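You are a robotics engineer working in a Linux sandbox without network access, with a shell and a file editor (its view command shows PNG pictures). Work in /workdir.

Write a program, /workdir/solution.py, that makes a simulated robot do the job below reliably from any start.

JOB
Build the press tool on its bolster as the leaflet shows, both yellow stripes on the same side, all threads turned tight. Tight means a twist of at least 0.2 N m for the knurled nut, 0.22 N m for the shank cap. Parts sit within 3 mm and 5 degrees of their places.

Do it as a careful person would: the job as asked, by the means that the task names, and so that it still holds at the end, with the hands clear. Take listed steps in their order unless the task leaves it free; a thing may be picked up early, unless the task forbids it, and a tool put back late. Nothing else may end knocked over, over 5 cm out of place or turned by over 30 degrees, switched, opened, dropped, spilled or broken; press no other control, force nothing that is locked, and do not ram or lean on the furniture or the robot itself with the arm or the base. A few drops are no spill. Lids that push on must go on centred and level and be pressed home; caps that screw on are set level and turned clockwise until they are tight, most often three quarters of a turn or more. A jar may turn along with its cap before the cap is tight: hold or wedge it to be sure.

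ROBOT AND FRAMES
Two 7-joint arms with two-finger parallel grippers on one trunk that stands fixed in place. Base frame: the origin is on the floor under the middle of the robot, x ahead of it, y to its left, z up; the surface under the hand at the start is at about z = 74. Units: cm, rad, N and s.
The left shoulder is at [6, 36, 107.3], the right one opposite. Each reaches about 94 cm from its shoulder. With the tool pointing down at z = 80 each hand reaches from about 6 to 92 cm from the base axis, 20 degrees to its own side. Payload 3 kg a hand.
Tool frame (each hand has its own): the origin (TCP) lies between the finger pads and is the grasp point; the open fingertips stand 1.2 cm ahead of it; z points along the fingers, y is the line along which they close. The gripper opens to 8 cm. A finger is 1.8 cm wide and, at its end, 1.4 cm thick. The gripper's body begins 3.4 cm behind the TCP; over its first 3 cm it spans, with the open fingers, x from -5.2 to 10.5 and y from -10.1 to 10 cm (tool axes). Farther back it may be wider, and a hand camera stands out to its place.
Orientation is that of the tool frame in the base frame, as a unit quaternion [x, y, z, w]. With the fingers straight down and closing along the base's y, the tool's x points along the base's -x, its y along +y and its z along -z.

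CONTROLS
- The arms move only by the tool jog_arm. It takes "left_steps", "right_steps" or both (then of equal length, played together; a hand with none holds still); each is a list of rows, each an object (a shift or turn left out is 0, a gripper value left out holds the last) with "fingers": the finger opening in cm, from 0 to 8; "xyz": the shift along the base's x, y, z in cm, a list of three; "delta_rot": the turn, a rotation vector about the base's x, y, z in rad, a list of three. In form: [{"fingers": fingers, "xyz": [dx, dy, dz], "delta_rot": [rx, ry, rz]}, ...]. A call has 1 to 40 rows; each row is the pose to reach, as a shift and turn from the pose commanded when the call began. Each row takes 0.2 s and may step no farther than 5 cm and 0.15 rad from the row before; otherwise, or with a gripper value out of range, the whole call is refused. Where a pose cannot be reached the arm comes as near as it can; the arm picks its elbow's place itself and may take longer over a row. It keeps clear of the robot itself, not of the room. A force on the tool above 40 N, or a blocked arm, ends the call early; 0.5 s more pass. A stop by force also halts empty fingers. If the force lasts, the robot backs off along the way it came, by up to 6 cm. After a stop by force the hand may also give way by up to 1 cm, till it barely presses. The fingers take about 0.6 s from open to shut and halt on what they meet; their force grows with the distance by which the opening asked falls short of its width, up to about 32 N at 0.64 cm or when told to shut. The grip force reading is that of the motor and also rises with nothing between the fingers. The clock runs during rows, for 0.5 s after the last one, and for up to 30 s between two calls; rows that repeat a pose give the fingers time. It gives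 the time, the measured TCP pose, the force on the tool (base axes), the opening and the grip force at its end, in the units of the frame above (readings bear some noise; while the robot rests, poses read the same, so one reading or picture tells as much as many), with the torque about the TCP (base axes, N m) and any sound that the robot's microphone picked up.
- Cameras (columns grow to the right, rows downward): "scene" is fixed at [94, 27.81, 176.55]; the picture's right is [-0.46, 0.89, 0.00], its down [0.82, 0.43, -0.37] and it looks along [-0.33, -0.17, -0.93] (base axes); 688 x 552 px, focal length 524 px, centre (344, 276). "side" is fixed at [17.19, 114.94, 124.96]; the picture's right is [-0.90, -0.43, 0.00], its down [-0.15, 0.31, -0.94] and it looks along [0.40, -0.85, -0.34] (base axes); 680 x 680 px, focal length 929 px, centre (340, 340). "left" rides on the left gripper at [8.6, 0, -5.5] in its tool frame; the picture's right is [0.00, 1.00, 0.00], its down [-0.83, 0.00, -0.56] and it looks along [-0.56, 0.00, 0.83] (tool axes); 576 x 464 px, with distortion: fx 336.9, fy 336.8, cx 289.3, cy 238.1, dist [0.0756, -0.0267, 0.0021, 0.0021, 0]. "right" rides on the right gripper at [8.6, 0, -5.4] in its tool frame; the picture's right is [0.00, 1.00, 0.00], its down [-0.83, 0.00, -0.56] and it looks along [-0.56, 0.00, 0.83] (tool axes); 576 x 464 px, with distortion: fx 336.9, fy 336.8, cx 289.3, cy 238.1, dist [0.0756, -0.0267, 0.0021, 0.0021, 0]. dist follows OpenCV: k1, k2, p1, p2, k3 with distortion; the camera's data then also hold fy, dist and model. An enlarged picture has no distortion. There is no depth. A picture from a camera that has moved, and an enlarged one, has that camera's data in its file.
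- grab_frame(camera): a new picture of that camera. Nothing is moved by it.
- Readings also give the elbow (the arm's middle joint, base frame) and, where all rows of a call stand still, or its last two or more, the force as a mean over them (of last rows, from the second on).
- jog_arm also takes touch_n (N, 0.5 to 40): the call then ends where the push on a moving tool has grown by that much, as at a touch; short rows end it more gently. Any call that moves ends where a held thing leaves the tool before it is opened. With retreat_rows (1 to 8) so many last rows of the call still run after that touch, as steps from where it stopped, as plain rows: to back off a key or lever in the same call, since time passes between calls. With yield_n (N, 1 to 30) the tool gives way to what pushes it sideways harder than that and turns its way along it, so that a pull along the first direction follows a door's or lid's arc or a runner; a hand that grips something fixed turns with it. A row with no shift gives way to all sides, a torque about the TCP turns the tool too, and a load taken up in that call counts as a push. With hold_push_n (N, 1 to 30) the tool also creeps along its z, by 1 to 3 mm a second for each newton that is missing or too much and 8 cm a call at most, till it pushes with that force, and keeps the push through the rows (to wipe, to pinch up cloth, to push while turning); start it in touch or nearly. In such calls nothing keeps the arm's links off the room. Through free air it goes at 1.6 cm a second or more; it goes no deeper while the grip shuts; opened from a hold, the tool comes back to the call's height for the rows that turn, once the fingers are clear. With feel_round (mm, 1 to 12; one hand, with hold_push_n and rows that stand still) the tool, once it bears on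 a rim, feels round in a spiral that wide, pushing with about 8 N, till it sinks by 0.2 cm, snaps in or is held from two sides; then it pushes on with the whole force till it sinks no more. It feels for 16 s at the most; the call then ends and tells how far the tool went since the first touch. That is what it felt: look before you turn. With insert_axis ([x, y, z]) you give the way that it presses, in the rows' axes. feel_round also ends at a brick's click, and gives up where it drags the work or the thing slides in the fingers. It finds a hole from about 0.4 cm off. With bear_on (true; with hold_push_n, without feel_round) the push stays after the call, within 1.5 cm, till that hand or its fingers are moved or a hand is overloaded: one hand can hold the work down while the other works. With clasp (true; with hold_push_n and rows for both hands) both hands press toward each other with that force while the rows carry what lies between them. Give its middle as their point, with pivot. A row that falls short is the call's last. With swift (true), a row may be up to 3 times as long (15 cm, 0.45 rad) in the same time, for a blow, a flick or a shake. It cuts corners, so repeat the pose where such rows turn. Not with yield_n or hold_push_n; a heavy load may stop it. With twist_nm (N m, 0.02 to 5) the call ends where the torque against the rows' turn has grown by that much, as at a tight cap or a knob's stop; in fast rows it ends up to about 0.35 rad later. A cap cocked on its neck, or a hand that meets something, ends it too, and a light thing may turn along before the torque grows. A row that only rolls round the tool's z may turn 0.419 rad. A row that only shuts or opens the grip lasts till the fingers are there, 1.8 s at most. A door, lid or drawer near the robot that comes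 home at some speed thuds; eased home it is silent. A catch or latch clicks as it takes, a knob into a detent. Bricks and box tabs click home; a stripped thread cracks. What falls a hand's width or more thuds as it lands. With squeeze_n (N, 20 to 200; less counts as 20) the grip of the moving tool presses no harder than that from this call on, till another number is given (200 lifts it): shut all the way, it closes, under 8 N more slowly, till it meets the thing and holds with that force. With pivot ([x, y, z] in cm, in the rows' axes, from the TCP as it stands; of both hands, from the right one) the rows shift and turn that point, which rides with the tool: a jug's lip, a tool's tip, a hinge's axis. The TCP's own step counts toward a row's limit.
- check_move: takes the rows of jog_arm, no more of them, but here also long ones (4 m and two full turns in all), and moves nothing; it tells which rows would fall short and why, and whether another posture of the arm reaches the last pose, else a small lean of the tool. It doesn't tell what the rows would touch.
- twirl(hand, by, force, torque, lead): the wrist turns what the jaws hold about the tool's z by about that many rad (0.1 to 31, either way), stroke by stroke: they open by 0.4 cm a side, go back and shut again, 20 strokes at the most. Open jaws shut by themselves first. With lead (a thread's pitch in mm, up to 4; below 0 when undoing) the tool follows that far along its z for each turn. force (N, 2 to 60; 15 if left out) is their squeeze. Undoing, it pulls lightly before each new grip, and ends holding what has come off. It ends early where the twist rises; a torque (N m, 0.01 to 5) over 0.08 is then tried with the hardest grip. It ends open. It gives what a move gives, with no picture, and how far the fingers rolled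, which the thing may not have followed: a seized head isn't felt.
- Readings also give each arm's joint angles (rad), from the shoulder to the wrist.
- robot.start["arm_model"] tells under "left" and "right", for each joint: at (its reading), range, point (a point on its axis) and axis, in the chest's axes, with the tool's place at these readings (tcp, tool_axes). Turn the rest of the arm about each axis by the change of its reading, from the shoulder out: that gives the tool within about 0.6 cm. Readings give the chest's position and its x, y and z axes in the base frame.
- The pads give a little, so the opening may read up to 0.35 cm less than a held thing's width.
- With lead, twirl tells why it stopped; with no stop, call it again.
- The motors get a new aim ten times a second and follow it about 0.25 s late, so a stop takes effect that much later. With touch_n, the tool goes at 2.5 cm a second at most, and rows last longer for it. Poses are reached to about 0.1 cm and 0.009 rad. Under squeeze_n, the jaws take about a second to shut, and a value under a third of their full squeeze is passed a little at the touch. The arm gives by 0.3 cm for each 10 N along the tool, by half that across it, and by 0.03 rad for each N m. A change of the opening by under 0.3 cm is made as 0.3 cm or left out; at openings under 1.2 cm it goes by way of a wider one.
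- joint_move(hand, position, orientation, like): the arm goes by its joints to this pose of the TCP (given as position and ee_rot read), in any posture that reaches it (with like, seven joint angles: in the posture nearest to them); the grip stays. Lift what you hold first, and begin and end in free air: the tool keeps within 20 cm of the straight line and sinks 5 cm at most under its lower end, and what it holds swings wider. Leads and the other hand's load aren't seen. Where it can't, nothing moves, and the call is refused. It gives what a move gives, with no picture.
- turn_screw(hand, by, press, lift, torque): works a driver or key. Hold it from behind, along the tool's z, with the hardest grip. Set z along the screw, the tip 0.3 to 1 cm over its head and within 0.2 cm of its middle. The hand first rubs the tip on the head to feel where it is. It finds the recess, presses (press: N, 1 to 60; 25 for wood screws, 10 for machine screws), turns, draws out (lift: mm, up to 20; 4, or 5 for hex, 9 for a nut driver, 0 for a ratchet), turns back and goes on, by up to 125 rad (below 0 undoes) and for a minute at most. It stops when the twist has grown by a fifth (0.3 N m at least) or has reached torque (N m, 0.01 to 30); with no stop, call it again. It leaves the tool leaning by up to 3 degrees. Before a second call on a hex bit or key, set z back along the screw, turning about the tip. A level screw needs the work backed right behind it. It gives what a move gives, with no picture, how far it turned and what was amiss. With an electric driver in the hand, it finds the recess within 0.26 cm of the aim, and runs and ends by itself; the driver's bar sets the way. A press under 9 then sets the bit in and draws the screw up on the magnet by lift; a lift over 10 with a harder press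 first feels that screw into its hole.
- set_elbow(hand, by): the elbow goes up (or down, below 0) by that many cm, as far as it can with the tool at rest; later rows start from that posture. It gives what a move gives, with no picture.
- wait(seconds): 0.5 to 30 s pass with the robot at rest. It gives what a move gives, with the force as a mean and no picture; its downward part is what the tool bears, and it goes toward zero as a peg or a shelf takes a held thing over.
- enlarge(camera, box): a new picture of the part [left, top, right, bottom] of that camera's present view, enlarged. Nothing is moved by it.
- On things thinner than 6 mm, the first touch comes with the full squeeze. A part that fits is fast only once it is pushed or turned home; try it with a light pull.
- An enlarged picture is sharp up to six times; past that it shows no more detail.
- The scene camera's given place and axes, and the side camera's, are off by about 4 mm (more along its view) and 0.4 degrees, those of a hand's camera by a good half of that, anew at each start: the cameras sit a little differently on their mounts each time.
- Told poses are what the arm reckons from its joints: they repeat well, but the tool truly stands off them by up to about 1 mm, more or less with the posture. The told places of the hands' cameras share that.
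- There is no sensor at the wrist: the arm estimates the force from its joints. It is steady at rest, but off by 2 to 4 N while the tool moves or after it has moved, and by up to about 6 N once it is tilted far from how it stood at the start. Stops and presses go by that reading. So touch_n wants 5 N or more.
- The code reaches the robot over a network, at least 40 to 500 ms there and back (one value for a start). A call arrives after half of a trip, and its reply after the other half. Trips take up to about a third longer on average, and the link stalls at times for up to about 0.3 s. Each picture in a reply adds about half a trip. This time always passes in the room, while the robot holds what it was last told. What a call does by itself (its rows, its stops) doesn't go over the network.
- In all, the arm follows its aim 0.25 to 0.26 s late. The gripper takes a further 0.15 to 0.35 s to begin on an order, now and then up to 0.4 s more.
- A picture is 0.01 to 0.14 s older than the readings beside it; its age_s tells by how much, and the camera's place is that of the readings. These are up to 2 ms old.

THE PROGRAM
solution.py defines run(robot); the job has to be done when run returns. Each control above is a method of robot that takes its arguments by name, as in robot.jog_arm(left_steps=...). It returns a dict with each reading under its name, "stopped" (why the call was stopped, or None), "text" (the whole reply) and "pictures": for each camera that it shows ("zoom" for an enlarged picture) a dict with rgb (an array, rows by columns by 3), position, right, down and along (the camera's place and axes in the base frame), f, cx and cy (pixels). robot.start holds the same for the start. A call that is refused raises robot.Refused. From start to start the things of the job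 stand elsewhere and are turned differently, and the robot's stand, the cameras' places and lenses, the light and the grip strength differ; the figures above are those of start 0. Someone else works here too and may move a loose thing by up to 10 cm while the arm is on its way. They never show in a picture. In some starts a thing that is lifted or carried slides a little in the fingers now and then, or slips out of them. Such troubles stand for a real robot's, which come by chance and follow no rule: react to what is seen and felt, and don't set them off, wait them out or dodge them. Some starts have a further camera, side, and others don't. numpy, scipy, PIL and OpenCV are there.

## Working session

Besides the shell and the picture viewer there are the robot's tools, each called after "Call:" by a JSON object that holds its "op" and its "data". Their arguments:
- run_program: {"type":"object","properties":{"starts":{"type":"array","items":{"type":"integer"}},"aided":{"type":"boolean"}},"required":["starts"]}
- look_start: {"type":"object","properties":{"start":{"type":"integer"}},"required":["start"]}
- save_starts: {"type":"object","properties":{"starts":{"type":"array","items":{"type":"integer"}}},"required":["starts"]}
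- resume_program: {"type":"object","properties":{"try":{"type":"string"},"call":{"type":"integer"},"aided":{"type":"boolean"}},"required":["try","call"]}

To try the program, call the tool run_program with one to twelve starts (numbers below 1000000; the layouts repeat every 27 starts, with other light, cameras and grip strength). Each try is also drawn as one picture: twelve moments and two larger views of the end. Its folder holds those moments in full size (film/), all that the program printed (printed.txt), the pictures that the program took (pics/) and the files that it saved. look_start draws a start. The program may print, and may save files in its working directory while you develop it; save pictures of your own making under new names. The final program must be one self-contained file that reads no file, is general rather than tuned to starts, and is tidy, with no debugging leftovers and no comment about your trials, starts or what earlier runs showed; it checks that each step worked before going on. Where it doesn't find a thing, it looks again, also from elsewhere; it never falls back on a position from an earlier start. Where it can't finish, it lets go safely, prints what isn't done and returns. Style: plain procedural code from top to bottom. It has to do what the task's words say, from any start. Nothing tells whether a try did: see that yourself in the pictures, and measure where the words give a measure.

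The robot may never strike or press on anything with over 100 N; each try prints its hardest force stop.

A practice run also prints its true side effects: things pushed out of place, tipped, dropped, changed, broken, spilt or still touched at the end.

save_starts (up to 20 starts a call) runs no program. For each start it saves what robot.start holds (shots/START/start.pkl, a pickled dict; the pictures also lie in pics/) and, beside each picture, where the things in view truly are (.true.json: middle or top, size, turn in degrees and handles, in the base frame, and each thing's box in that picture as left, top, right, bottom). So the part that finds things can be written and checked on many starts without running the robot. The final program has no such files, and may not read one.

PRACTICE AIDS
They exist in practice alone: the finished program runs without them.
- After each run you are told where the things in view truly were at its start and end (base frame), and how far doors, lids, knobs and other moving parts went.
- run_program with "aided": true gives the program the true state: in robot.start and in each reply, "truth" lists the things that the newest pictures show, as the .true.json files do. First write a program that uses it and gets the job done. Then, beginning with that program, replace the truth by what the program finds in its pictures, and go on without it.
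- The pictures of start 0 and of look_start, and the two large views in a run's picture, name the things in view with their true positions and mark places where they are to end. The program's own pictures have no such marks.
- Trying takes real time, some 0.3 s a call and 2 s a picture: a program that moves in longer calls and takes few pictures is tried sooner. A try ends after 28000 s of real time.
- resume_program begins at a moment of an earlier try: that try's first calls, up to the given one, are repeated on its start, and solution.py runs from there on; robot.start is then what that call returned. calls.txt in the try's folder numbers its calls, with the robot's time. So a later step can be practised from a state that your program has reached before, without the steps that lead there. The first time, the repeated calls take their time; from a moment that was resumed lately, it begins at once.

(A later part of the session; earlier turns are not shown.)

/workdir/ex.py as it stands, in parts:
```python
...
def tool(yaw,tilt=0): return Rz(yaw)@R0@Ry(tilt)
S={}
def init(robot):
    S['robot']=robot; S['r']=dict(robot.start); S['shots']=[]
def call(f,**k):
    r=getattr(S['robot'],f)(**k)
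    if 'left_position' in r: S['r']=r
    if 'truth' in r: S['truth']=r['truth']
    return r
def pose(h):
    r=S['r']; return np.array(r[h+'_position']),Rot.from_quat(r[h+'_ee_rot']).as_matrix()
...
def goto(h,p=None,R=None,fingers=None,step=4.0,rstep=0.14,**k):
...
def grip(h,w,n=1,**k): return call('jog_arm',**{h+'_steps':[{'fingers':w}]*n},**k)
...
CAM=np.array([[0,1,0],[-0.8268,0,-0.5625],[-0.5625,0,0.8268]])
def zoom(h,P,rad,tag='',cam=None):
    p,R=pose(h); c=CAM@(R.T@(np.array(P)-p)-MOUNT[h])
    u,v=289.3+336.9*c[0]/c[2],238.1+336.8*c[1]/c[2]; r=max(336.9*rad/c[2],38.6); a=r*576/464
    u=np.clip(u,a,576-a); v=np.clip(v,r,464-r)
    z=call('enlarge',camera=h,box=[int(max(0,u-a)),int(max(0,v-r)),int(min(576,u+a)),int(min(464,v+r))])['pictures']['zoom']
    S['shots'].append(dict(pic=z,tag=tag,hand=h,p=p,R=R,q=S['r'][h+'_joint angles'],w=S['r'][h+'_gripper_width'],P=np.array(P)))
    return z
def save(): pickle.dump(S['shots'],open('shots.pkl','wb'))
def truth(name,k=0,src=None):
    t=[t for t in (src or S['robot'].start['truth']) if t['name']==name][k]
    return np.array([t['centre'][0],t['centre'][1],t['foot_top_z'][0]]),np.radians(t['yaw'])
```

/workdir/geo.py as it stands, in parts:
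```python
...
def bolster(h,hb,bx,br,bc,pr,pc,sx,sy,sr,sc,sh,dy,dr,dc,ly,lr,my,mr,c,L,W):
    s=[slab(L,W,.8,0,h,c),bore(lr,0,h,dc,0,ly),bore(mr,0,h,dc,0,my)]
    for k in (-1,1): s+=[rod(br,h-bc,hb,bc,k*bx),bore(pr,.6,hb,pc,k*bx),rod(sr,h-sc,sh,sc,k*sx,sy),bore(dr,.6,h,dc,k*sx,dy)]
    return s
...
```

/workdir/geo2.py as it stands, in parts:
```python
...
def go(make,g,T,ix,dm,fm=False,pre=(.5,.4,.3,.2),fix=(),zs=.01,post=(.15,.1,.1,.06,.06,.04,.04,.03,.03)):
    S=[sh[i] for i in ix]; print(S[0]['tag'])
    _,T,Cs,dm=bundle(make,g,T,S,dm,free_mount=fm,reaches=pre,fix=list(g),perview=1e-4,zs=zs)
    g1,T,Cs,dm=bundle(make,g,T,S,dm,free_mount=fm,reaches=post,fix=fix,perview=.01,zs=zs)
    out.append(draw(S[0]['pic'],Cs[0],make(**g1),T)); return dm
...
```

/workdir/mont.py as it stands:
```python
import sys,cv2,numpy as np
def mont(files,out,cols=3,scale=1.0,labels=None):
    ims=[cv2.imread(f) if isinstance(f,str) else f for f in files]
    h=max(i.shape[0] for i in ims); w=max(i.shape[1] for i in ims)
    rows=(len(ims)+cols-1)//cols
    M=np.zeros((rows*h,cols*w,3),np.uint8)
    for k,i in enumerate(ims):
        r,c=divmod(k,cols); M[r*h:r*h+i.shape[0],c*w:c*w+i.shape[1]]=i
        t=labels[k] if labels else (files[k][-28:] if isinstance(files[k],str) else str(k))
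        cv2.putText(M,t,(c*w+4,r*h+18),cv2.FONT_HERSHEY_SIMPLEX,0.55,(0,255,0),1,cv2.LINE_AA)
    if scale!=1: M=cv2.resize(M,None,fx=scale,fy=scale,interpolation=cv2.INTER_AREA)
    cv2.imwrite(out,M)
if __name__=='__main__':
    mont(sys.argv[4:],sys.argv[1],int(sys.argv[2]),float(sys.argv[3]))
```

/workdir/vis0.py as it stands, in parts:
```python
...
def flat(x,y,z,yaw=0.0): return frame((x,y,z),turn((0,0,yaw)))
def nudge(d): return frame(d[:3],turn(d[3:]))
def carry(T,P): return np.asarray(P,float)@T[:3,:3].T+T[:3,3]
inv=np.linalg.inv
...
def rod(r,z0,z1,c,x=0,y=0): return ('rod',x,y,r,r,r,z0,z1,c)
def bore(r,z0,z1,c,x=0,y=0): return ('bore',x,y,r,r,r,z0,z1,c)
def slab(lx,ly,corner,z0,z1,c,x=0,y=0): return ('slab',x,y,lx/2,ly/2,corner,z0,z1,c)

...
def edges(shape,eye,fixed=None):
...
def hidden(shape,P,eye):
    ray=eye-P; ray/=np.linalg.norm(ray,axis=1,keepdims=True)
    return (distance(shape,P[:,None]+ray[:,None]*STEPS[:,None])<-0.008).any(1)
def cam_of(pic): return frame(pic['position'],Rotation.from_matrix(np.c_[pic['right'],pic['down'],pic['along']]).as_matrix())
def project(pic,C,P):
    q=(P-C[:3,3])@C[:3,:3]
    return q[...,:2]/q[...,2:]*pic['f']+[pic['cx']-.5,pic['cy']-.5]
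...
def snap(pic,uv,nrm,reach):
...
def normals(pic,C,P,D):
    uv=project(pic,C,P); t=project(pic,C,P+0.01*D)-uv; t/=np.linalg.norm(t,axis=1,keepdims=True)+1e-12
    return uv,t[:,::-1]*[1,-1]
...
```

View /workdir/v/a.png

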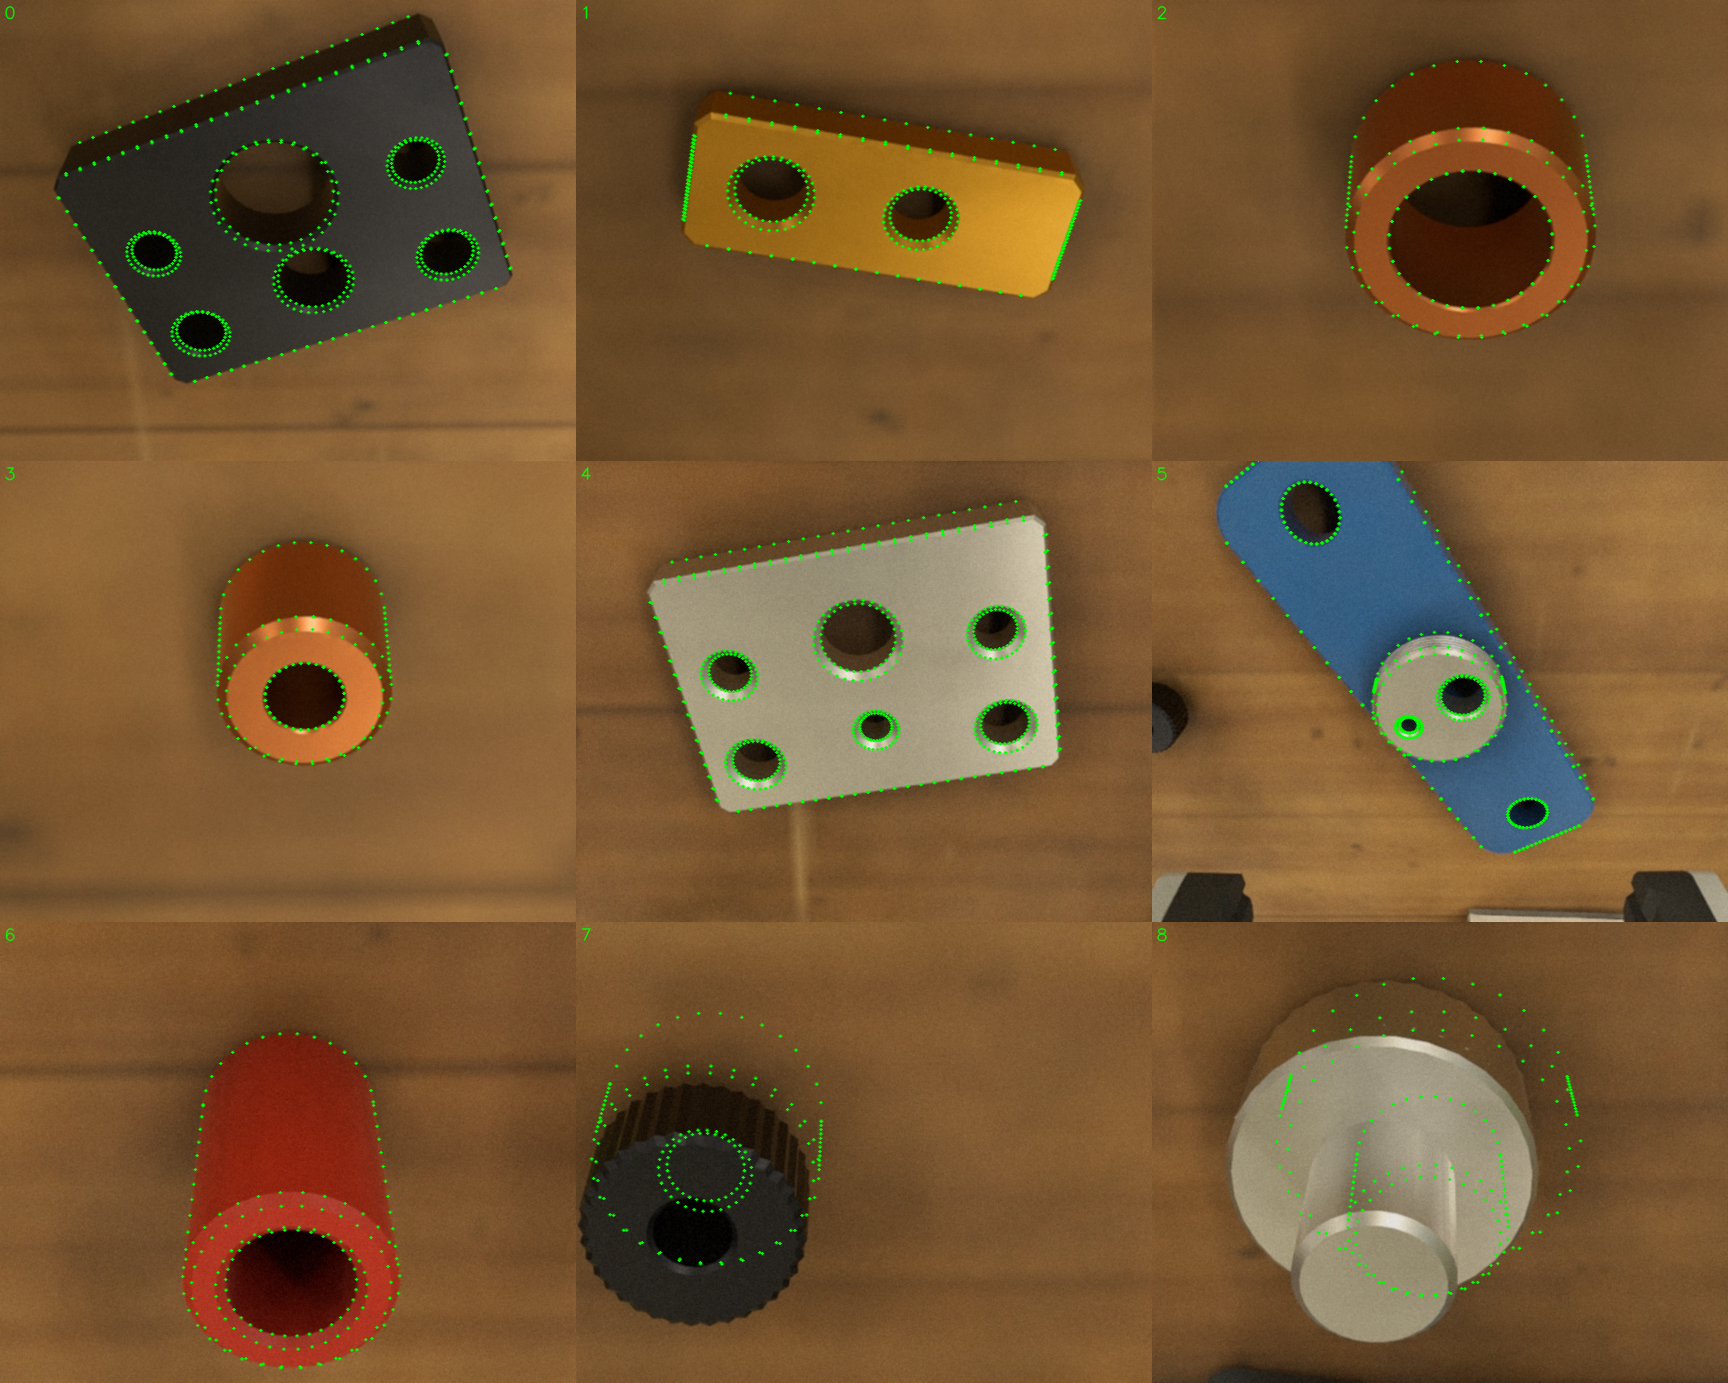

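```bash
cd /workdir; cat > geo3.py <<'E'
from geo import *
sh=pickle.load(open('runs/006_start0/shots.pkl','rb'))
dm=pickle.load(open('dm_left0.pkl','rb'))
dm[:3]+=CAM@[0,0,.27]
exec(open('geo2.py').read().split("dm=pickle.load(open('dm_left0.pkl','rb'))")[1].split("r=np.radians")[0])
r=np.radians
g=dict(h=2.4,hb=3.8,bx=6.8,br=1.5,bc=.1,pr=.8,pc=.15,sx=2.7,sy=.6,sr=.4,sc=.12,sh=7.0,dy=-1.6,dr=.5,dc=.1,ly=.9,lr=.78,my=-1.2,mr=.38,c=.08,L=18,W=9)
dm=go(bolster,g,flat(70.31,4.38,74,r(-99.81)),[0,2,4,6,12,14,16,18],dm,True,pre=(.1,),fix=['h','bx','sx','sy','dy','ly','my'],post=(.1,.08,.06,.04,.03,.03))
dr=np.array([-0.029,0.135,-0.276,0.006,0.003,-0.001])
go(tube,dict(r=1.2,ri=.4,h=1.4,c=.08,hc=.08),flat(56.0,-8.6,74),[64,65,66],dr,pre=(.4,.3,.2,.1),zs=1e-4)
go(cap,dict(r=2.7,h=2.2,c=.15,r2=1.2,h2=5.0,c2=.15),flat(57.75,0.8,74),[67,68,69],dr,pre=(.4,.3),post=(.3,.3,.2,.2,.1,.1,.06,.04,.04),zs=1e-4)
def rack(L,W,h,ox,x1,x2,x3,x4,x5,x6,pc,dc,hh,tr,kr,tc,gap):
    s=[slab(L,W,.3,0,h,.05,ox),rod(.8,.8,12.2,pc,x1),rod(.8,.8,12.2,pc,x2),rod(.5,.8,5.4,dc,x3),rod(.5,.8,5.4,dc,x4),rod(.3,.8,8,.05,x5),rod(tr,8.6-hh,8.6,tc,x5),rod(.7,.8,8,.05,x6),rod(kr,8.6-hh,8.6,tc,x6)]
    return s+[bore(r+gap,.8,h,0,x) for r,x in ()]
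g=dict(L=24.5,W=5,h=2.8,ox=0,x1=-10,x2=-5.5,x3=-1.2,x4=2.4,x5=6,x6=10,pc=.25,dc=.15,hh=.8,tr=.6,kr=.95,tc=.05,gap=.05)
go(rack,g,flat(81.55,30.25,74,r(-105)),[46,53,40,43,45,47,50,52],dm,pre=(.2,),post=(.4,.4,.3,.3,.2,.2,.1,.1,.06,.06,.04),zs=1e-4)
mont(out,'v/a.png',2,1)
E
time python3 geo3.py | grep -v '^ *\['
```

```text
bolster
rms 1.4874920944440726 {'h': 2.4, 'hb': 3.8, 'bx': 6.8, 'br': 1.5, 'bc': 0.1, 'pr': 0.8, 'pc': 0.15, 'sx': 2.7, 'sy': 0.6, 'sr': 0.4, 'sc': 0.12, 'sh': 7.0, 'dy': -1.6, 'dr': 0.5, 'dc': 0.1, 'ly': 0.9, 'lr': 0.78, 'my': -1.2, 'mr': 0.38, 'c': 0.08, 'L': 18.0, 'W': 9.0} pose [70.31   4.382 74.   ] -99.83
mount [-0.183  0.039 -0.236 -0.001  0.004  0.004]
rms 0.921711457092196 {'h': 2.4, 'hb': 3.982, 'bx': 6.8, 'br': 1.497, 'bc': 0.138, 'pr': 0.775, 'pc': 0.172, 'sx': 2.7, 'sy': 0.6, 'sr': 0.397, 'sc': 0.176, 'sh': 7.269, 'dy': -1.6, 'dr': 0.504, 'dc': 0.059, 'ly': 0.9, 'lr': 0.772, 'my': -1.2, 'mr': 0.373, 'c': 0.002, 'L': 18.18, 'W': 8.894} pose [70.307  4.39  74.   ] -99.85
mount [-0.202  0.289 -0.421  0.005  0.005  0.005]
nut
rms 3.027679368187315 {'r': 1.2, 'ri': 0.4, 'h': 1.4, 'c': 0.08, 'hc': 0.08} pose [56.063 -8.696 74.   ] 0.0
rms 0.9748640286350259 {'r': 1.222, 'ri': 0.448, 'h': 1.549, 'c': 0.004, 'hc': 0.001} pose [55.994 -8.721 74.   ] 0.0
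cap
rms 4.960998050157326 {'r': 2.7, 'h': 2.2, 'c': 0.15, 'r2': 1.2, 'h2': 5.0, 'c2': 0.15} pose [57.816  0.783 74.   ] -0.06
rms 0.6396818268828731 {'r': 2.693, 'h': 2.428, 'c': 0.002, 'r2': 1.246, 'h2': 5.249, 'c2': 0.001} pose [57.79   0.736 74.   ] -0.06
rack
rms 2.3577146858676414 {'L': 24.5, 'W': 5.0, 'h': 2.8, 'ox': 0.0, 'x1': -10.0, 'x2': -5.5, 'x3': -1.2, 'x4': 2.4, 'x5': 6.0, 'x6': 10.0, 'pc': 0.25, 'dc': 0.15, 'hh': 0.8, 'tr': 0.6, 'kr': 0.95, 'tc': 0.05, 'gap': 0.05} pose [81.536 30.292 74.   ] -104.84
rms 0.5940786585230425 {'L': 24.367, 'W': 5.483, 'h': 2.65, 'ox': 0.068, 'x1': -9.804, 'x2': -5.377, 'x3': -1.19, 'x4': 2.33, 'x5': 5.879, 'x6': 9.786, 'pc': 0.259, 'dc': 0.021, 'hh': 0.845, 'tr': 0.571, 'kr': 0.913, 'tc': -0.004, 'gap': 0.05} pose [81.381 30.411 74.   ] -104.63
real	0m18.553s
user	0m21.234s
sys	0m0.223s
```

View /workdir/v/a.png

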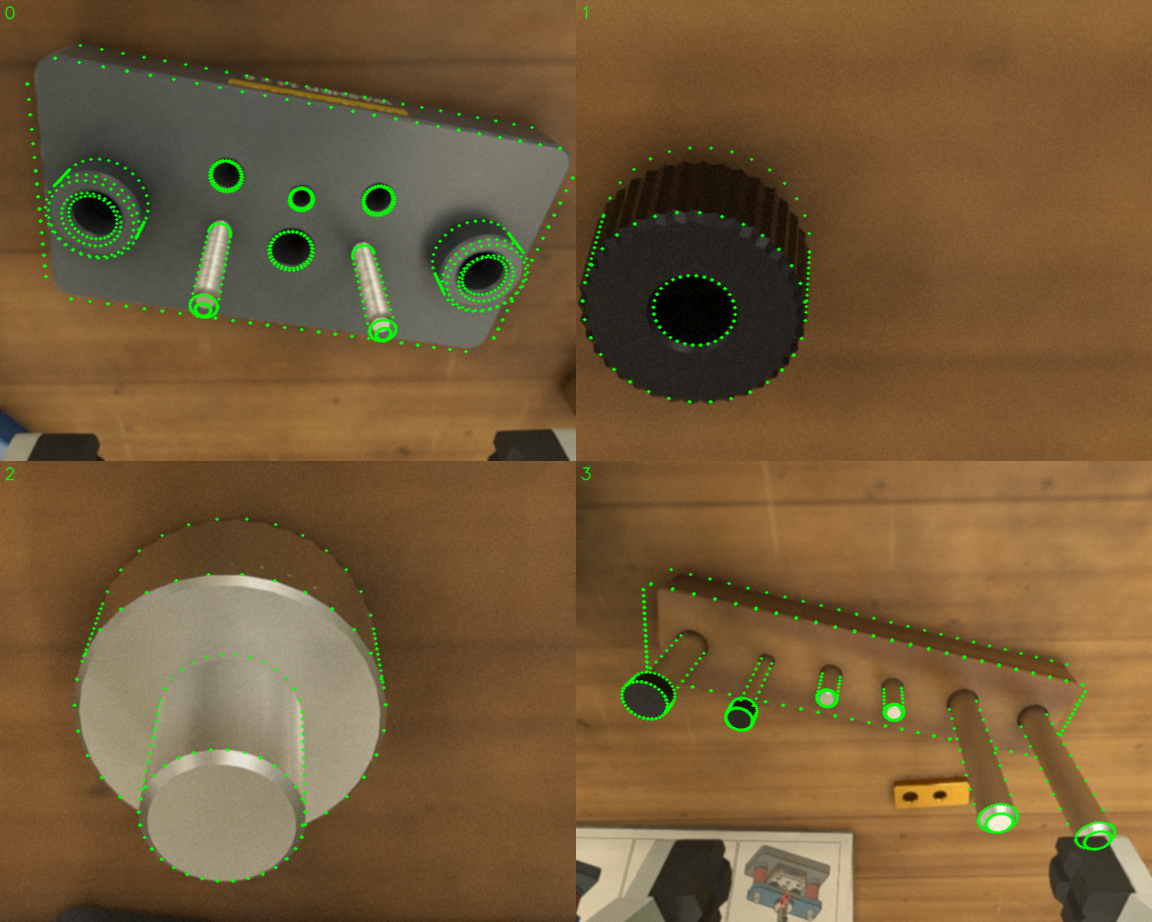

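```bash
cd /workdir; sed -i 's/CAM@\[0,0,.27\]/CAM@[0,0,-.27]/; s/r=1.2,ri=.4,h=1.4,c=.08,hc=.08),flat(56.0,-8.6,74)/r=1.2,ri=.4,h=1.2,c=.08,hc=.08),flat(56.2,-8.72,74)/; s/r=2.7,h=2.2,c=.15,r2=1.2,h2=5.0,c2=.15),flat(57.75,0.8,74),\[67,68,69\],dr,pre=(.4,.3),post=(.3,.3,.2,.2,/r=2.7,h=2.6,c=.15,r2=1.25,h2=5.4,c2=.15),flat(57.79,0.74,74),[67,68,69],dr,pre=(.1,),post=(/; s/pre=(.4,.3,.2,.1),zs=1e-4)/pre=(.2,.1),post=(.1,.08,.06,.04,.04),zs=1e-4)/; s/L=24.5,W=5,h=2.8/L=24,W=5,h=3.0/;s/post=(.4,.4,.3,.3,.2,.2,.1,.1,.06,.06,.04)/post=(.3,.2,.2,.1,.1,.06,.06,.04)/' geo3.py; time python3 geo3.py | grep -v '^ *\['
```

```text
bolster
rms 0.7996810484388436 {'h': 2.4, 'hb': 3.8, 'bx': 6.8, 'br': 1.5, 'bc': 0.1, 'pr': 0.8, 'pc': 0.15, 'sx': 2.7, 'sy': 0.6, 'sr': 0.4, 'sc': 0.12, 'sh': 7.0, 'dy': -1.6, 'dr': 0.5, 'dc': 0.1, 'ly': 0.9, 'lr': 0.78, 'my': -1.2, 'mr': 0.38, 'c': 0.08, 'L': 18.0, 'W': 9.0} pose [70.313  4.387 74.001] -99.58
mount [-0.22   0.378 -0.673  0.001  0.006  0.   ]
rms 0.4883264509459603 {'h': 2.4, 'hb': 3.805, 'bx': 6.8, 'br': 1.505, 'bc': 0.104, 'pr': 0.791, 'pc': 0.157, 'sx': 2.7, 'sy': 0.6, 'sr': 0.399, 'sc': 0.125, 'sh': 6.995, 'dy': -1.6, 'dr': 0.502, 'dc': 0.104, 'ly': 0.9, 'lr': 0.782, 'my': -1.2, 'mr': 0.381, 'c': 0.081, 'L': 17.99, 'W': 9.0} pose [70.313  4.388 74.001] -99.57
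mount [-0.227  0.363 -0.667  0.001  0.007  0.   ]
nut
rms 2.937053164929897 {'r': 1.2, 'ri': 0.4, 'h': 1.2, 'c': 0.08, 'hc': 0.08} pose [56.198 -8.723 74.   ] -0.03
rms 1.3121383000487548 {'r': 1.221, 'ri': 0.398, 'h': 1.318, 'c': 0.083, 'hc': 0.068} pose [56.158 -8.729 74.   ] -0.03
cap
rms 1.0228151194956325 {'r': 2.7, 'h': 2.6, 'c': 0.15, 'r2': 1.25, 'h2': 5.4, 'c2': 0.15} pose [57.79   0.737 74.   ] -0.01
rms 0.46369177465670713 {'r': 2.701, 'h': 2.602, 'c': 0.121, 'r2': 1.249, 'h2': 5.419, 'c2': 0.15} pose [57.787  0.737 74.   ] -0.01
rack
rms 1.6180271931154626 {'L': 24.0, 'W': 5.0, 'h': 3.0, 'ox': 0.0, 'x1': -10.0, 'x2': -5.5, 'x3': -1.2, 'x4': 2.4, 'x5': 6.0, 'x6': 10.0, 'pc': 0.25, 'dc': 0.15, 'hh': 0.8, 'tr': 0.6, 'kr': 0.95, 'tc': 0.05, 'gap': 0.05} pose [81.558 30.301 74.   ] -104.64
rms 0.5054373103517021 {'L': 24.009, 'W': 5.503, 'h': 2.661, 'ox': 0.041, 'x1': -9.982, 'x2': -5.485, 'x3': -1.198, 'x4': 2.394, 'x5': 5.973, 'x6': 9.953, 'pc': 0.249, 'dc': 0.109, 'hh': 0.86, 'tr': 0.581, 'kr': 0.93, 'tc': -0.004, 'gap': 0.05} pose [81.528 30.334 74.   ] -104.31
real	0m15.575s
user	0m17.617s
sys	0m0.204s
```

View /workdir/v/a.png

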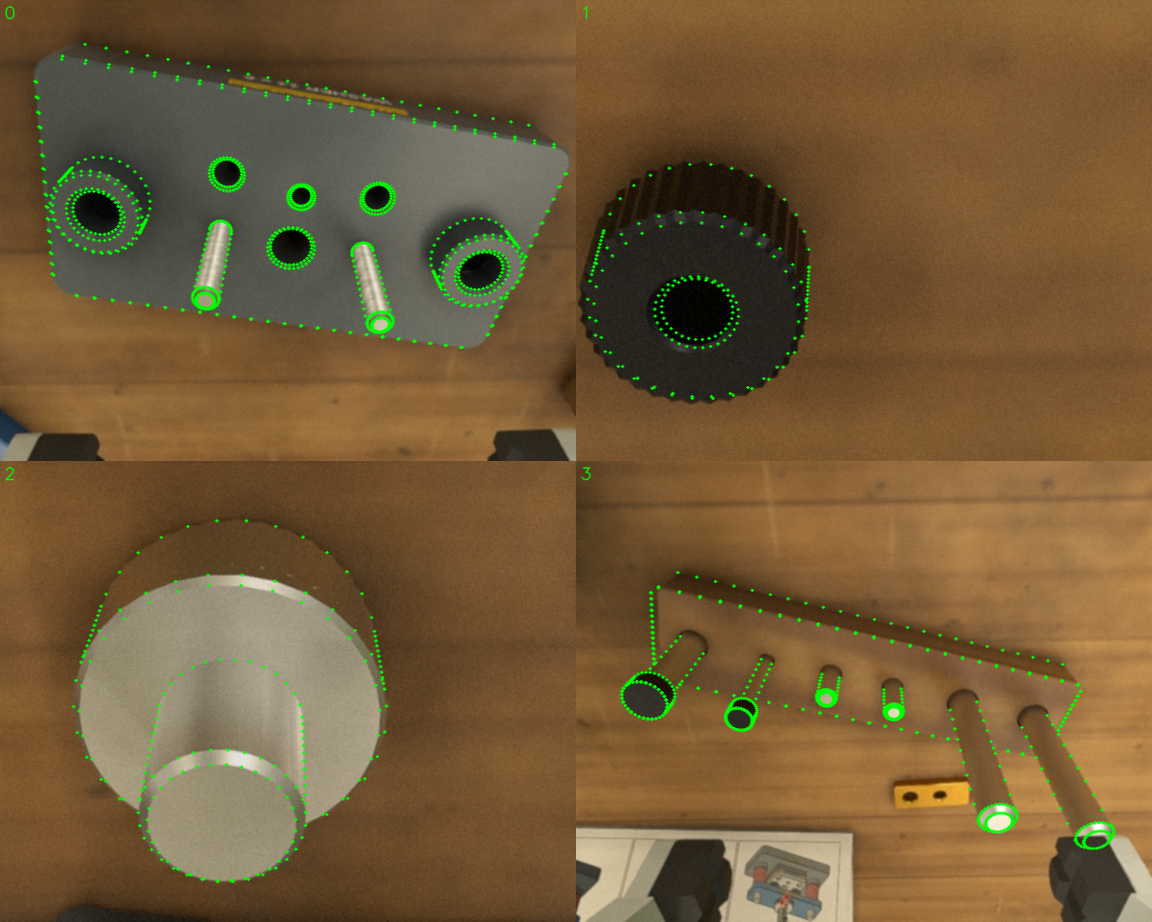

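```bash
cd /workdir
cat > solution.py <<'E'
import sys; sys.path.insert(0,'/workdir')
from ex import *
def run(robot):
    init(robot)
    B,by=truth('die set bolster')
    for h,s in (('left',1),('right',-1)):
        o='right' if h=='left' else 'left'
        goto(o,[50,-45*s,105],tool(0))
        for w in (8,5,2.5,0,8):
            grip(h,w,4); p,R=pose(h); print(S['r'][h+'_gripper_width'])
            for k in (-1,1):
                zoom(h,p+R@[0,k*(w/2+.9),-.3],1.7,'finger')
                if w==0: break
        for (dx,dy,z,yaw,tilt,roll) in [(0,0,89,0,0,0),(-6,0,88,0,0,0),(0,6,90,0,0,0),(0,0,96,0,0,0),(0,0,87,1.2*s,0,0),(0,0,88,0,0,0),(0,0,87,-1.5*s,0,0),(0,0,87,-2.9*s,0,0),(0,0,88,-1.5*s,0,0),(-3,0,88,0,0.35,0),(-5,0,88,0,-0.35,0),(0,0,88,0,0,.4),(0,0,88,0,0,-.4),(-3,0,85,0,0,0)]:
            goto(h,[B[0]+dx,B[1]+dy,z],tool(yaw,tilt)@Rot.from_rotvec([roll,0,0]).as_matrix())
            zoom(h,B+[0,0,3],8,'bolster')
            zoom(h,B+[0,0,3.5],4,'bolster')
        goto(h,[60,20*s,100],tool(0))
    save()
E
cat > runq.sh <<'E'
E
```

```text
(no output)
```

Call:
{"op": "run_program", "data": {"starts": [1,27], "aided": true}}

```text
start 1: the program ran to its end; ended at 143 s after 116 calls; force stops 0; side effects: none; picture: runs/007_start1/film.png
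truly, at the start (base frame, cm): die set bolster middle [71.2, -4.8, 77.5], turned -93.0 degrees; guide pillar middle [79.0, 30.5, 80.5], turned -90.0 degrees; dowel pin middle [79.0, 21.7, 77.1], turned -90.0 degrees; strip guide middle [83.9, 2.7, 74.4], turned 159.0 degrees; urethane spring middle [60.7, 5.0, 76.5], turned 127.0 degrees; guide pillar middle [79.0, 26.0, 80.5], turned -90.0 degrees; dowel pin middle [79.0, 18.1, 77.1], turned -90.0 degrees; strip guide middle [85.5, 17.8, 74.4], turned 161.0 degrees; urethane spring middle [82.1, -20.8, 76.5], turned -43.0 degrees; die plate middle [64.3, 15.6, 74.7], turned -36.0 degrees; stripper plate middle [52.2, -20.3, 74.5], turned -142.0 degrees; punch plate middle [77.7, -36.2, 75.4], turned 107.0 degrees; small die button middle [55.4, -7.9, 74.7], turned 88.0 degrees; thin punch middle [79.0, 14.5, 78.7], turned -90.0 degrees; large die button middle [68.2, 24.1, 74.7], turned -66.0 degrees; thick punch middle [79.0, 10.5, 78.7], turned -90.0 degrees
truly, at the end (base frame, cm): die set bolster middle [71.2, -4.8, 77.5], turned -93.0 degrees; guide pillar middle [79.0, 30.5, 80.5], turned -90.0 degrees; dowel pin middle [79.0, 21.7, 77.1], turned -90.0 degrees; strip guide middle [83.9, 2.7, 74.4], turned 159.0 degrees; urethane spring middle [60.7, 5.0, 76.5], turned 127.0 degrees; guide pillar middle [79.0, 26.0, 80.5], turned -90.0 degrees; dowel pin middle [79.0, 18.1, 77.1], turned -90.0 degrees; strip guide middle [85.5, 17.8, 74.4], turned 161.0 degrees; urethane spring middle [82.1, -20.8, 76.5], turned -43.0 degrees; die plate middle [64.3, 15.6, 74.7], turned -36.0 degrees; stripper plate middle [52.2, -20.3, 74.5], turned -142.0 degrees; punch plate middle [77.7, -36.2, 75.4], turned 107.0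 degrees; small die button middle [55.4, -7.9, 74.7], turned 88.0 degrees; thin punch middle [79.0, 14.5, 78.7], turned -90.0 degrees; large die button middle [68.2, 24.1, 74.7], turned -66.0 degrees; thick punch middle [79.0, 10.5, 78.7], turned -90.0 degrees
7.99
4.99
2.5
0.0
7.97
7.99
4.99
2.5
0.0
7.97

start 27: the program ran to its end; ended at 109 s after 116 calls; force stops 0; side effects: none; picture: runs/007_start27/film.png
truly, at the start (base frame, cm): die set bolster middle [70.3, 4.3, 77.5], turned -100.0 degrees; guide pillar middle [84.1, 39.9, 80.5], turned -105.0 degrees; dowel pin middle [81.8, 31.4, 77.1], turned -105.0 degrees; strip guide middle [59.2, 17.1, 74.4], turned -11.0 degrees; urethane spring middle [65.8, -33.4, 76.5], turned -115.0 degrees; guide pillar middle [82.9, 35.5, 80.5], turned -105.0 degrees; dowel pin middle [80.9, 27.9, 77.1], turned -105.0 degrees; strip guide middle [92.1, 34.3, 74.4], turned 4.0 degrees; urethane spring middle [65.3, -25.6, 76.5], turned -47.0 degrees; die plate middle [65.8, 29.1, 74.7], turned 111.0 degrees; stripper plate middle [63.8, -13.6, 74.5], turned 100.0 degrees; punch plate middle [80.2, -15.3, 75.4], turned 32.0 degrees; small die button middle [69.5, 42.0, 74.7], turned -115.0 degrees; thin punch middle [80.0, 24.4, 78.7], turned -105.0 degrees; large die button middle [56.1, 9.2, 74.7], turned -163.0 degrees; thick punch middle [79.0, 20.6, 78.7], turned -105.0 degrees
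truly, at the end (base frame, cm): die set bolster middle [70.3, 4.3, 77.5], turned -100.0 degrees; guide pillar middle [84.1, 39.9, 80.5], turned -105.0 degrees; dowel pin middle [81.8, 31.4, 77.1], turned -105.0 degrees; strip guide middle [59.2, 17.1, 74.4], turned -11.0 degrees; urethane spring middle [65.8, -33.4, 76.5], turned -115.0 degrees; guide pillar middle [82.9, 35.5, 80.5], turned -105.0 degrees; dowel pin middle [80.9, 27.9, 77.1], turned -105.0 degrees; strip guide middle [92.1, 34.3, 74.4], turned 4.0 degrees; urethane spring middle [65.3, -25.6, 76.5], turned -47.0 degrees; die plate middle [65.8, 29.1, 74.7], turned 111.0 degrees; stripper plate middle [63.8, -13.6, 74.5], turned 100.0 degrees; punch plate middle [80.2, -15.3, 75.4], turned 32.0 degrees; small die button middle [69.5, 42.0, 74.7], turned -115.0 degrees; thin punch middle [80.0, 24.4, 78.7], turned -105.0 degrees; large die button middle [56.1, 9.2, 74.7], turned -163.0 degrees; thick punch middle [79.0, 20.6, 78.7], turned -105.0 degrees
8.0
5.0
2.5
0.0
8.0
8.0
5.0
2.5
0.0
7.96
```

```bash
cd /workdir; cat > geo4.py <<'E'
from geo import *
g=dict(h=2.4,hb=3.8,bx=6.8,br=1.5,bc=.1,pr=.795,pc=.155,sx=2.7,sy=.6,sr=.4,sc=.125,sh=7.0,dy=-1.6,dr=.5,dc=.1,ly=.9,lr=.78,my=-1.2,mr=.38,c=.08,L=18,W=9)
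SH=bolster(**g)
def onepose(shots,T,C0):
    """camera pose for the pictures of one view, bolster fixed at T"""
    C=C0
    for reach in (.8,.6,.4,.3,.2,.1,.06,.04,.03):
        eye=carry(inv(T),C[:3,3]); P,D,G=edges(SH,eye); v=~hidden(SH,P,eye); P=carry(T,P[v]); D=D[v]@T[:3,:3].T
        A=[];b=[]
        for s in shots:
            pic=s['pic']; uv,n=normals(pic,C,P,D); H,W=pic['rgb'].shape[:2]
            ok=(uv[:,0]>5)&(uv[:,0]<W-5)&(uv[:,1]>5)&(uv[:,1]<H-5); px=pic['f']/np.linalg.norm(eye)
            off,w=snap(pic,uv,n,max(2,reach*px)); w=np.sqrt(w*ok/(1+(off/max(.8,reach*px*.5))**2))
            J=np.stack([((project(pic,C@nudge(e*1e-5),P)-uv)*n).sum(1)/1e-5 for e in np.eye(6)],1)
            A.append(J*w[:,None]); b.append(off*w)
        A=np.vstack(A); b=np.concatenate(b); Hs=A.T@A
        C=C@nudge(np.linalg.solve(Hs+np.diag([10,10,10,1e5,1e5,1e5])*reach*30,A.T@b))
    return C,np.sqrt((b**2).mean()),np.linalg.inv(Hs)
def vec(T): return np.r_[T[:3,3],Rotation.from_matrix(T[:3,:3]).as_rotvec()]
res={}
for run,T in (('007_start1',flat(71.2,-4.8,74,np.radians(-93))),('007_start27',flat(70.3,4.3,74,np.radians(-100)))):
    sh=pickle.load(open(f'runs/{run}/shots.pkl','rb'))
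    for h in ('left','right'):
        S=[s for s in sh if s['hand']==h and s['tag']=='bolster']
        V=[];dm=np.zeros(6)
        for i in range(0,len(S),2):
            C0=cam_of(S[i]['pic']); C,r,cov=onepose(S[i:i+2],T,C0@nudge(dm)); V.append((C0,C,r)); dm=vec(inv(C0)@C)*[1,1,1,0,0,0] if i==0 else dm
        def f(x): return np.concatenate([vec(nudge([0,0,19,0,0,0])@np.eye(4)@inv(nudge([0,0,19,0,0,0]))@inv(nudge([0,0,19,0,0,0]))@inv(C0@nudge(x[:6]))@T@nudge(x[6:])@inv(T)@C@nudge([0,0,19,0,0,0]))*[1,1,1,10,10,10] for C0,C,r in V])
        o=least_squares(f,np.zeros(12),loss='soft_l1',f_scale=.03)
        print(run,h,'mount',o.x[:6],'bolster',o.x[6:]); print(np.c_[f(o.x).reshape(-1,6),[v[2] for v in V]])
        res[run,h]=o.x[:6]
pickle.dump(res,open('mounts.pkl','wb'))
E
time python3 geo4.py
```

```text
007_start1 left mount [ 0.152  0.267 -0.206 -0.005 -0.003 -0.007] bolster [-0.031 -0.057 -0.026 -0.001  0.001  0.001]
[[ 0.017  0.005 -0.003 -0.021  0.002  0.     0.339]
 [-0.012  0.013  0.015 -0.005  0.006 -0.006  0.316]
 [-0.007  0.032  0.006  0.003  0.005  0.006  0.306]
 [-0.002  0.011 -0.012  0.004 -0.002  0.001  0.327]
 [ 0.005  0.002 -0.011  0.01  -0.006  0.001  0.321]
 [-0.013 -0.008  0.009  0.005  0.006  0.001  0.316]
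 [-0.002  0.012  0.006  0.003 -0.001 -0.004  0.34 ]
 [ 0.    -0.001 -0.012 -0.002  0.007 -0.004  0.299]
 [-0.006 -0.008 -0.009 -0.005 -0.003 -0.     0.308]
 [ 0.005 -0.027  0.024  0.006  0.    -0.002  0.314]
 [-0.01  -0.01   0.012  0.001 -0.011 -0.     0.31 ]
 [ 0.025 -0.002  0.001  0.     0.007 -0.005  0.311]
 [ 0.01  -0.032 -0.007  0.005 -0.003  0.006  0.31 ]
 [-0.005  0.009 -0.015 -0.008 -0.007  0.006  0.31 ]]
007_start1 right mount [ 0.251  0.102 -0.006  0.001  0.002  0.003] bolster [-0.023 -0.003  0.022  0.001 -0.002  0.003]
[[ 0.003  0.03  -0.006  0.005  0.025  0.004  0.377]
 [ 0.003 -0.036  0.003 -0.005 -0.012 -0.002  0.311]
 [-0.009 -0.008 -0.002  0.005  0.001  0.007  0.315]
 [ 0.008 -0.018  0.005 -0.004  0.    -0.002  0.339]
 [-0.005  0.014  0.018 -0.002 -0.01  -0.001  0.309]
 [ 0.01  -0.017  0.003 -0.004  0.005  0.004  0.332]
 [-0.011  0.008 -0.033  0.001 -0.006 -0.004  0.299]
 [-0.005  0.034 -0.04   0.     0.004 -0.003  0.304]
 [ 0.002  0.007 -0.021  0.003 -0.004 -0.005  0.299]
 [ 0.011 -0.008 -0.005 -0.    -0.005  0.     0.334]
 [ 0.    -0.011  0.023  0.008  0.008 -0.     0.299]
 [ 0.006  0.014  0.006  0.001  0.011 -0.002  0.343]
 [-0.009  0.005  0.021 -0.003  0.002  0.004  0.323]
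 [-0.005 -0.011  0.008 -0.006 -0.015  0.     0.317]]
007_start27 left mount [-0.184  0.28   0.031  0.005  0.001  0.   ] bolster [-0.102  0.017 -0.037 -0.    -0.    -0.001]
[[ 0.058  0.049 -0.005  0.002 -0.034 -0.007  0.36 ]
 [-0.026 -0.007  0.004  0.001  0.026 -0.01   0.383]
 [-0.023 -0.003 -0.036 -0.008  0.022  0.008  0.373]
 [ 0.026  0.01   0.019 -0.005  0.017  0.003  0.336]
 [ 0.016 -0.017  0.023  0.008 -0.006  0.004  0.328]
 [-0.029 -0.007  0.006  0.008 -0.01   0.007  0.33 ]
 [-0.009  0.031 -0.034 -0.005 -0.005  0.011  0.337]
 [ 0.005 -0.005  0.012 -0.007 -0.013  0.003  0.308]
 [ 0.008 -0.025 -0.007  0.008 -0.009 -0.01   0.312]
 [ 0.008  0.021  0.014 -0.001  0.008 -0.007  0.334]
 [ 0.014 -0.034 -0.008  0.003 -0.015  0.003  0.318]
 [-0.052  0.006 -0.032  0.009 -0.083  0.     0.428]
 [ 0.024  0.045  0.008 -0.003  0.022  0.001  0.379]
 [-0.025 -0.051  0.012 -0.009  0.054 -0.007  0.443]]
007_start27 right mount [-0.008  0.101  0.271  0.005  0.003  0.001] bolster [-0.067 -0.065  0.03  -0.001  0.001 -0.001]
[[ 0.012  0.041 -0.004 -0.009 -0.037  0.004  0.404]
 [-0.022 -0.009  0.003  0.011  0.023  0.     0.424]
 [ 0.073  0.125  0.025 -0.002 -0.027  0.018  0.416]
 [ 0.019 -0.043  0.035  0.004  0.018 -0.003  0.327]
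 [ 0.005 -0.022  0.005  0.01   0.     0.001  0.329]
 [-0.016 -0.017  0.001 -0.001  0.002 -0.007  0.333]
 [-0.002 -0.021 -0.001  0.004 -0.003 -0.003  0.317]
 [-0.     0.008  0.033  0.006  0.002 -0.011  0.323]
 [ 0.001 -0.01  -0.003 -0.004  0.002  0.001  0.338]
 [-0.003 -0.018 -0.031 -0.003  0.009 -0.003  0.331]
 [-0.044  0.013 -0.005 -0.    -0.008  0.004  0.325]
 [ 0.002  0.016 -0.017 -0.038  0.059  0.006  0.384]
 [-0.03  -0.004  0.003  0.    -0.013 -0.002  0.358]
 [ 0.027  0.039 -0.062  0.009 -0.009 -0.003  0.463]]
real	0m12.713s
user	0m12.475s
sys	0m0.391s
```

```bash
cd /workdir; python3 - <<'E'
import pickle,cv2,numpy as np
from mont import mont
sh=pickle.load(open('runs/007_start1/shots.pkl','rb'))
S=[s for s in sh if s['tag']=='finger' and s['hand']=='left']
ims=[]
for i in (0,2,4,6):
    im=S[i]['pic']['rgb'][:,:,::-1].copy(); im=(255*(im/255.)**.7).astype(np.uint8)
    for u in range(0,576,50): cv2.line(im,(u,0),(u,6),(0,0,255)); cv2.putText(im,str(u),(u,458),0,.35,(0,0,255))
    for v in range(0,461,50): cv2.line(im,(0,v),(6,v),(0,0,255)); cv2.putText(im,str(v),(548,v+4),0,.35,(0,0,255))
    ims.append(im); print(i,S[i]['w'],S[i]['pic']['f'])
mont(ims,'v/a.png',2,1)
E
```

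```text
0 7.99 1249.8
2 4.99 1253.0
4 2.5 1250.9
6 0.0 1242.5
```

View /workdir/v/a.png

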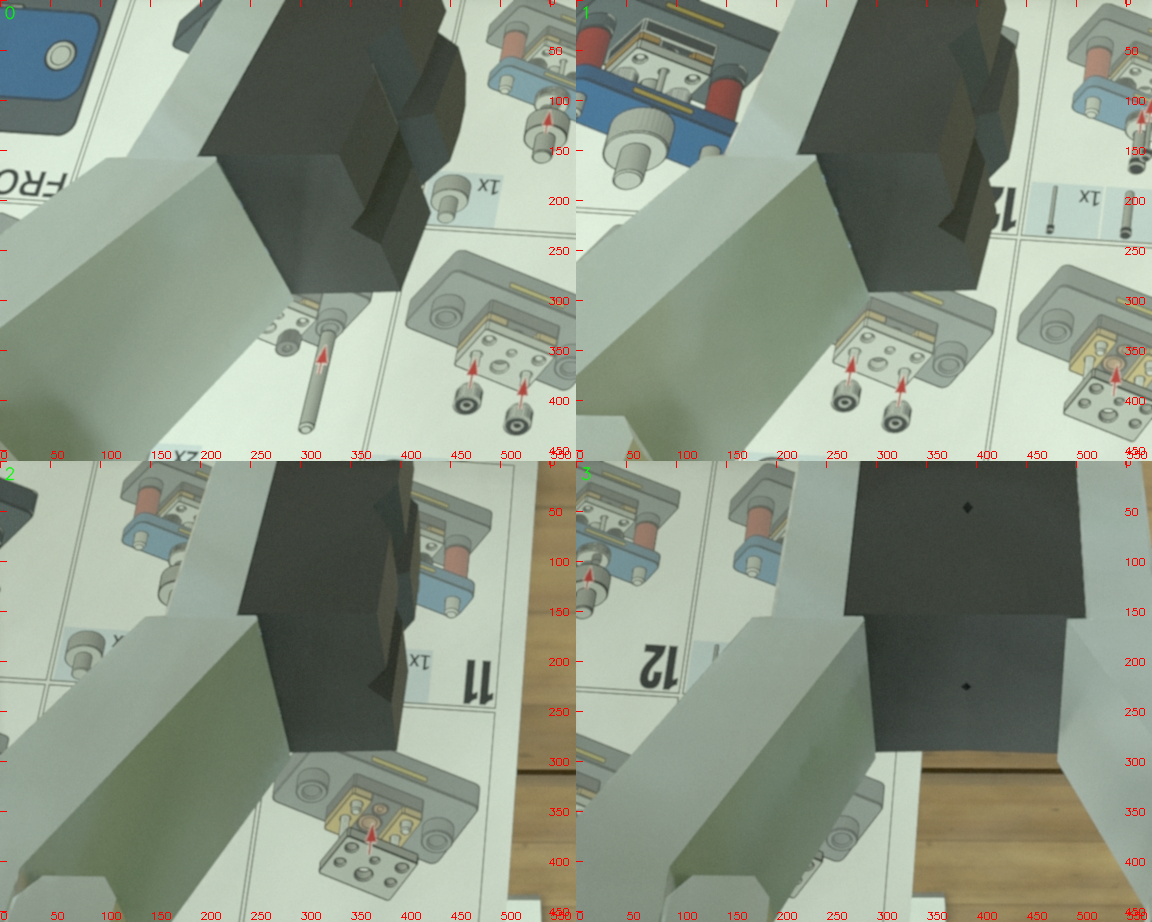

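```bash
cd /workdir; cat > solution.py <<'E'
import sys; sys.path.insert(0,'/workdir')
from ex import *
def run(robot):
    init(robot)
    for h,s in (('left',1),('right',-1)):
        goto(h,[50,42*s,92],tool(0))
        for w in (8,5,2.5,0.5):
            grip(h,w,6); p,R=pose(h); print(S['r'][h+'_gripper_width'])
            for k in (-1,1):
                zoom(h,p+R@[0.3,k*(w/2+1.0),0],2.0,'finger')
        call('grab_frame',camera=h)
    save()
E
```

```text
(no output)
```

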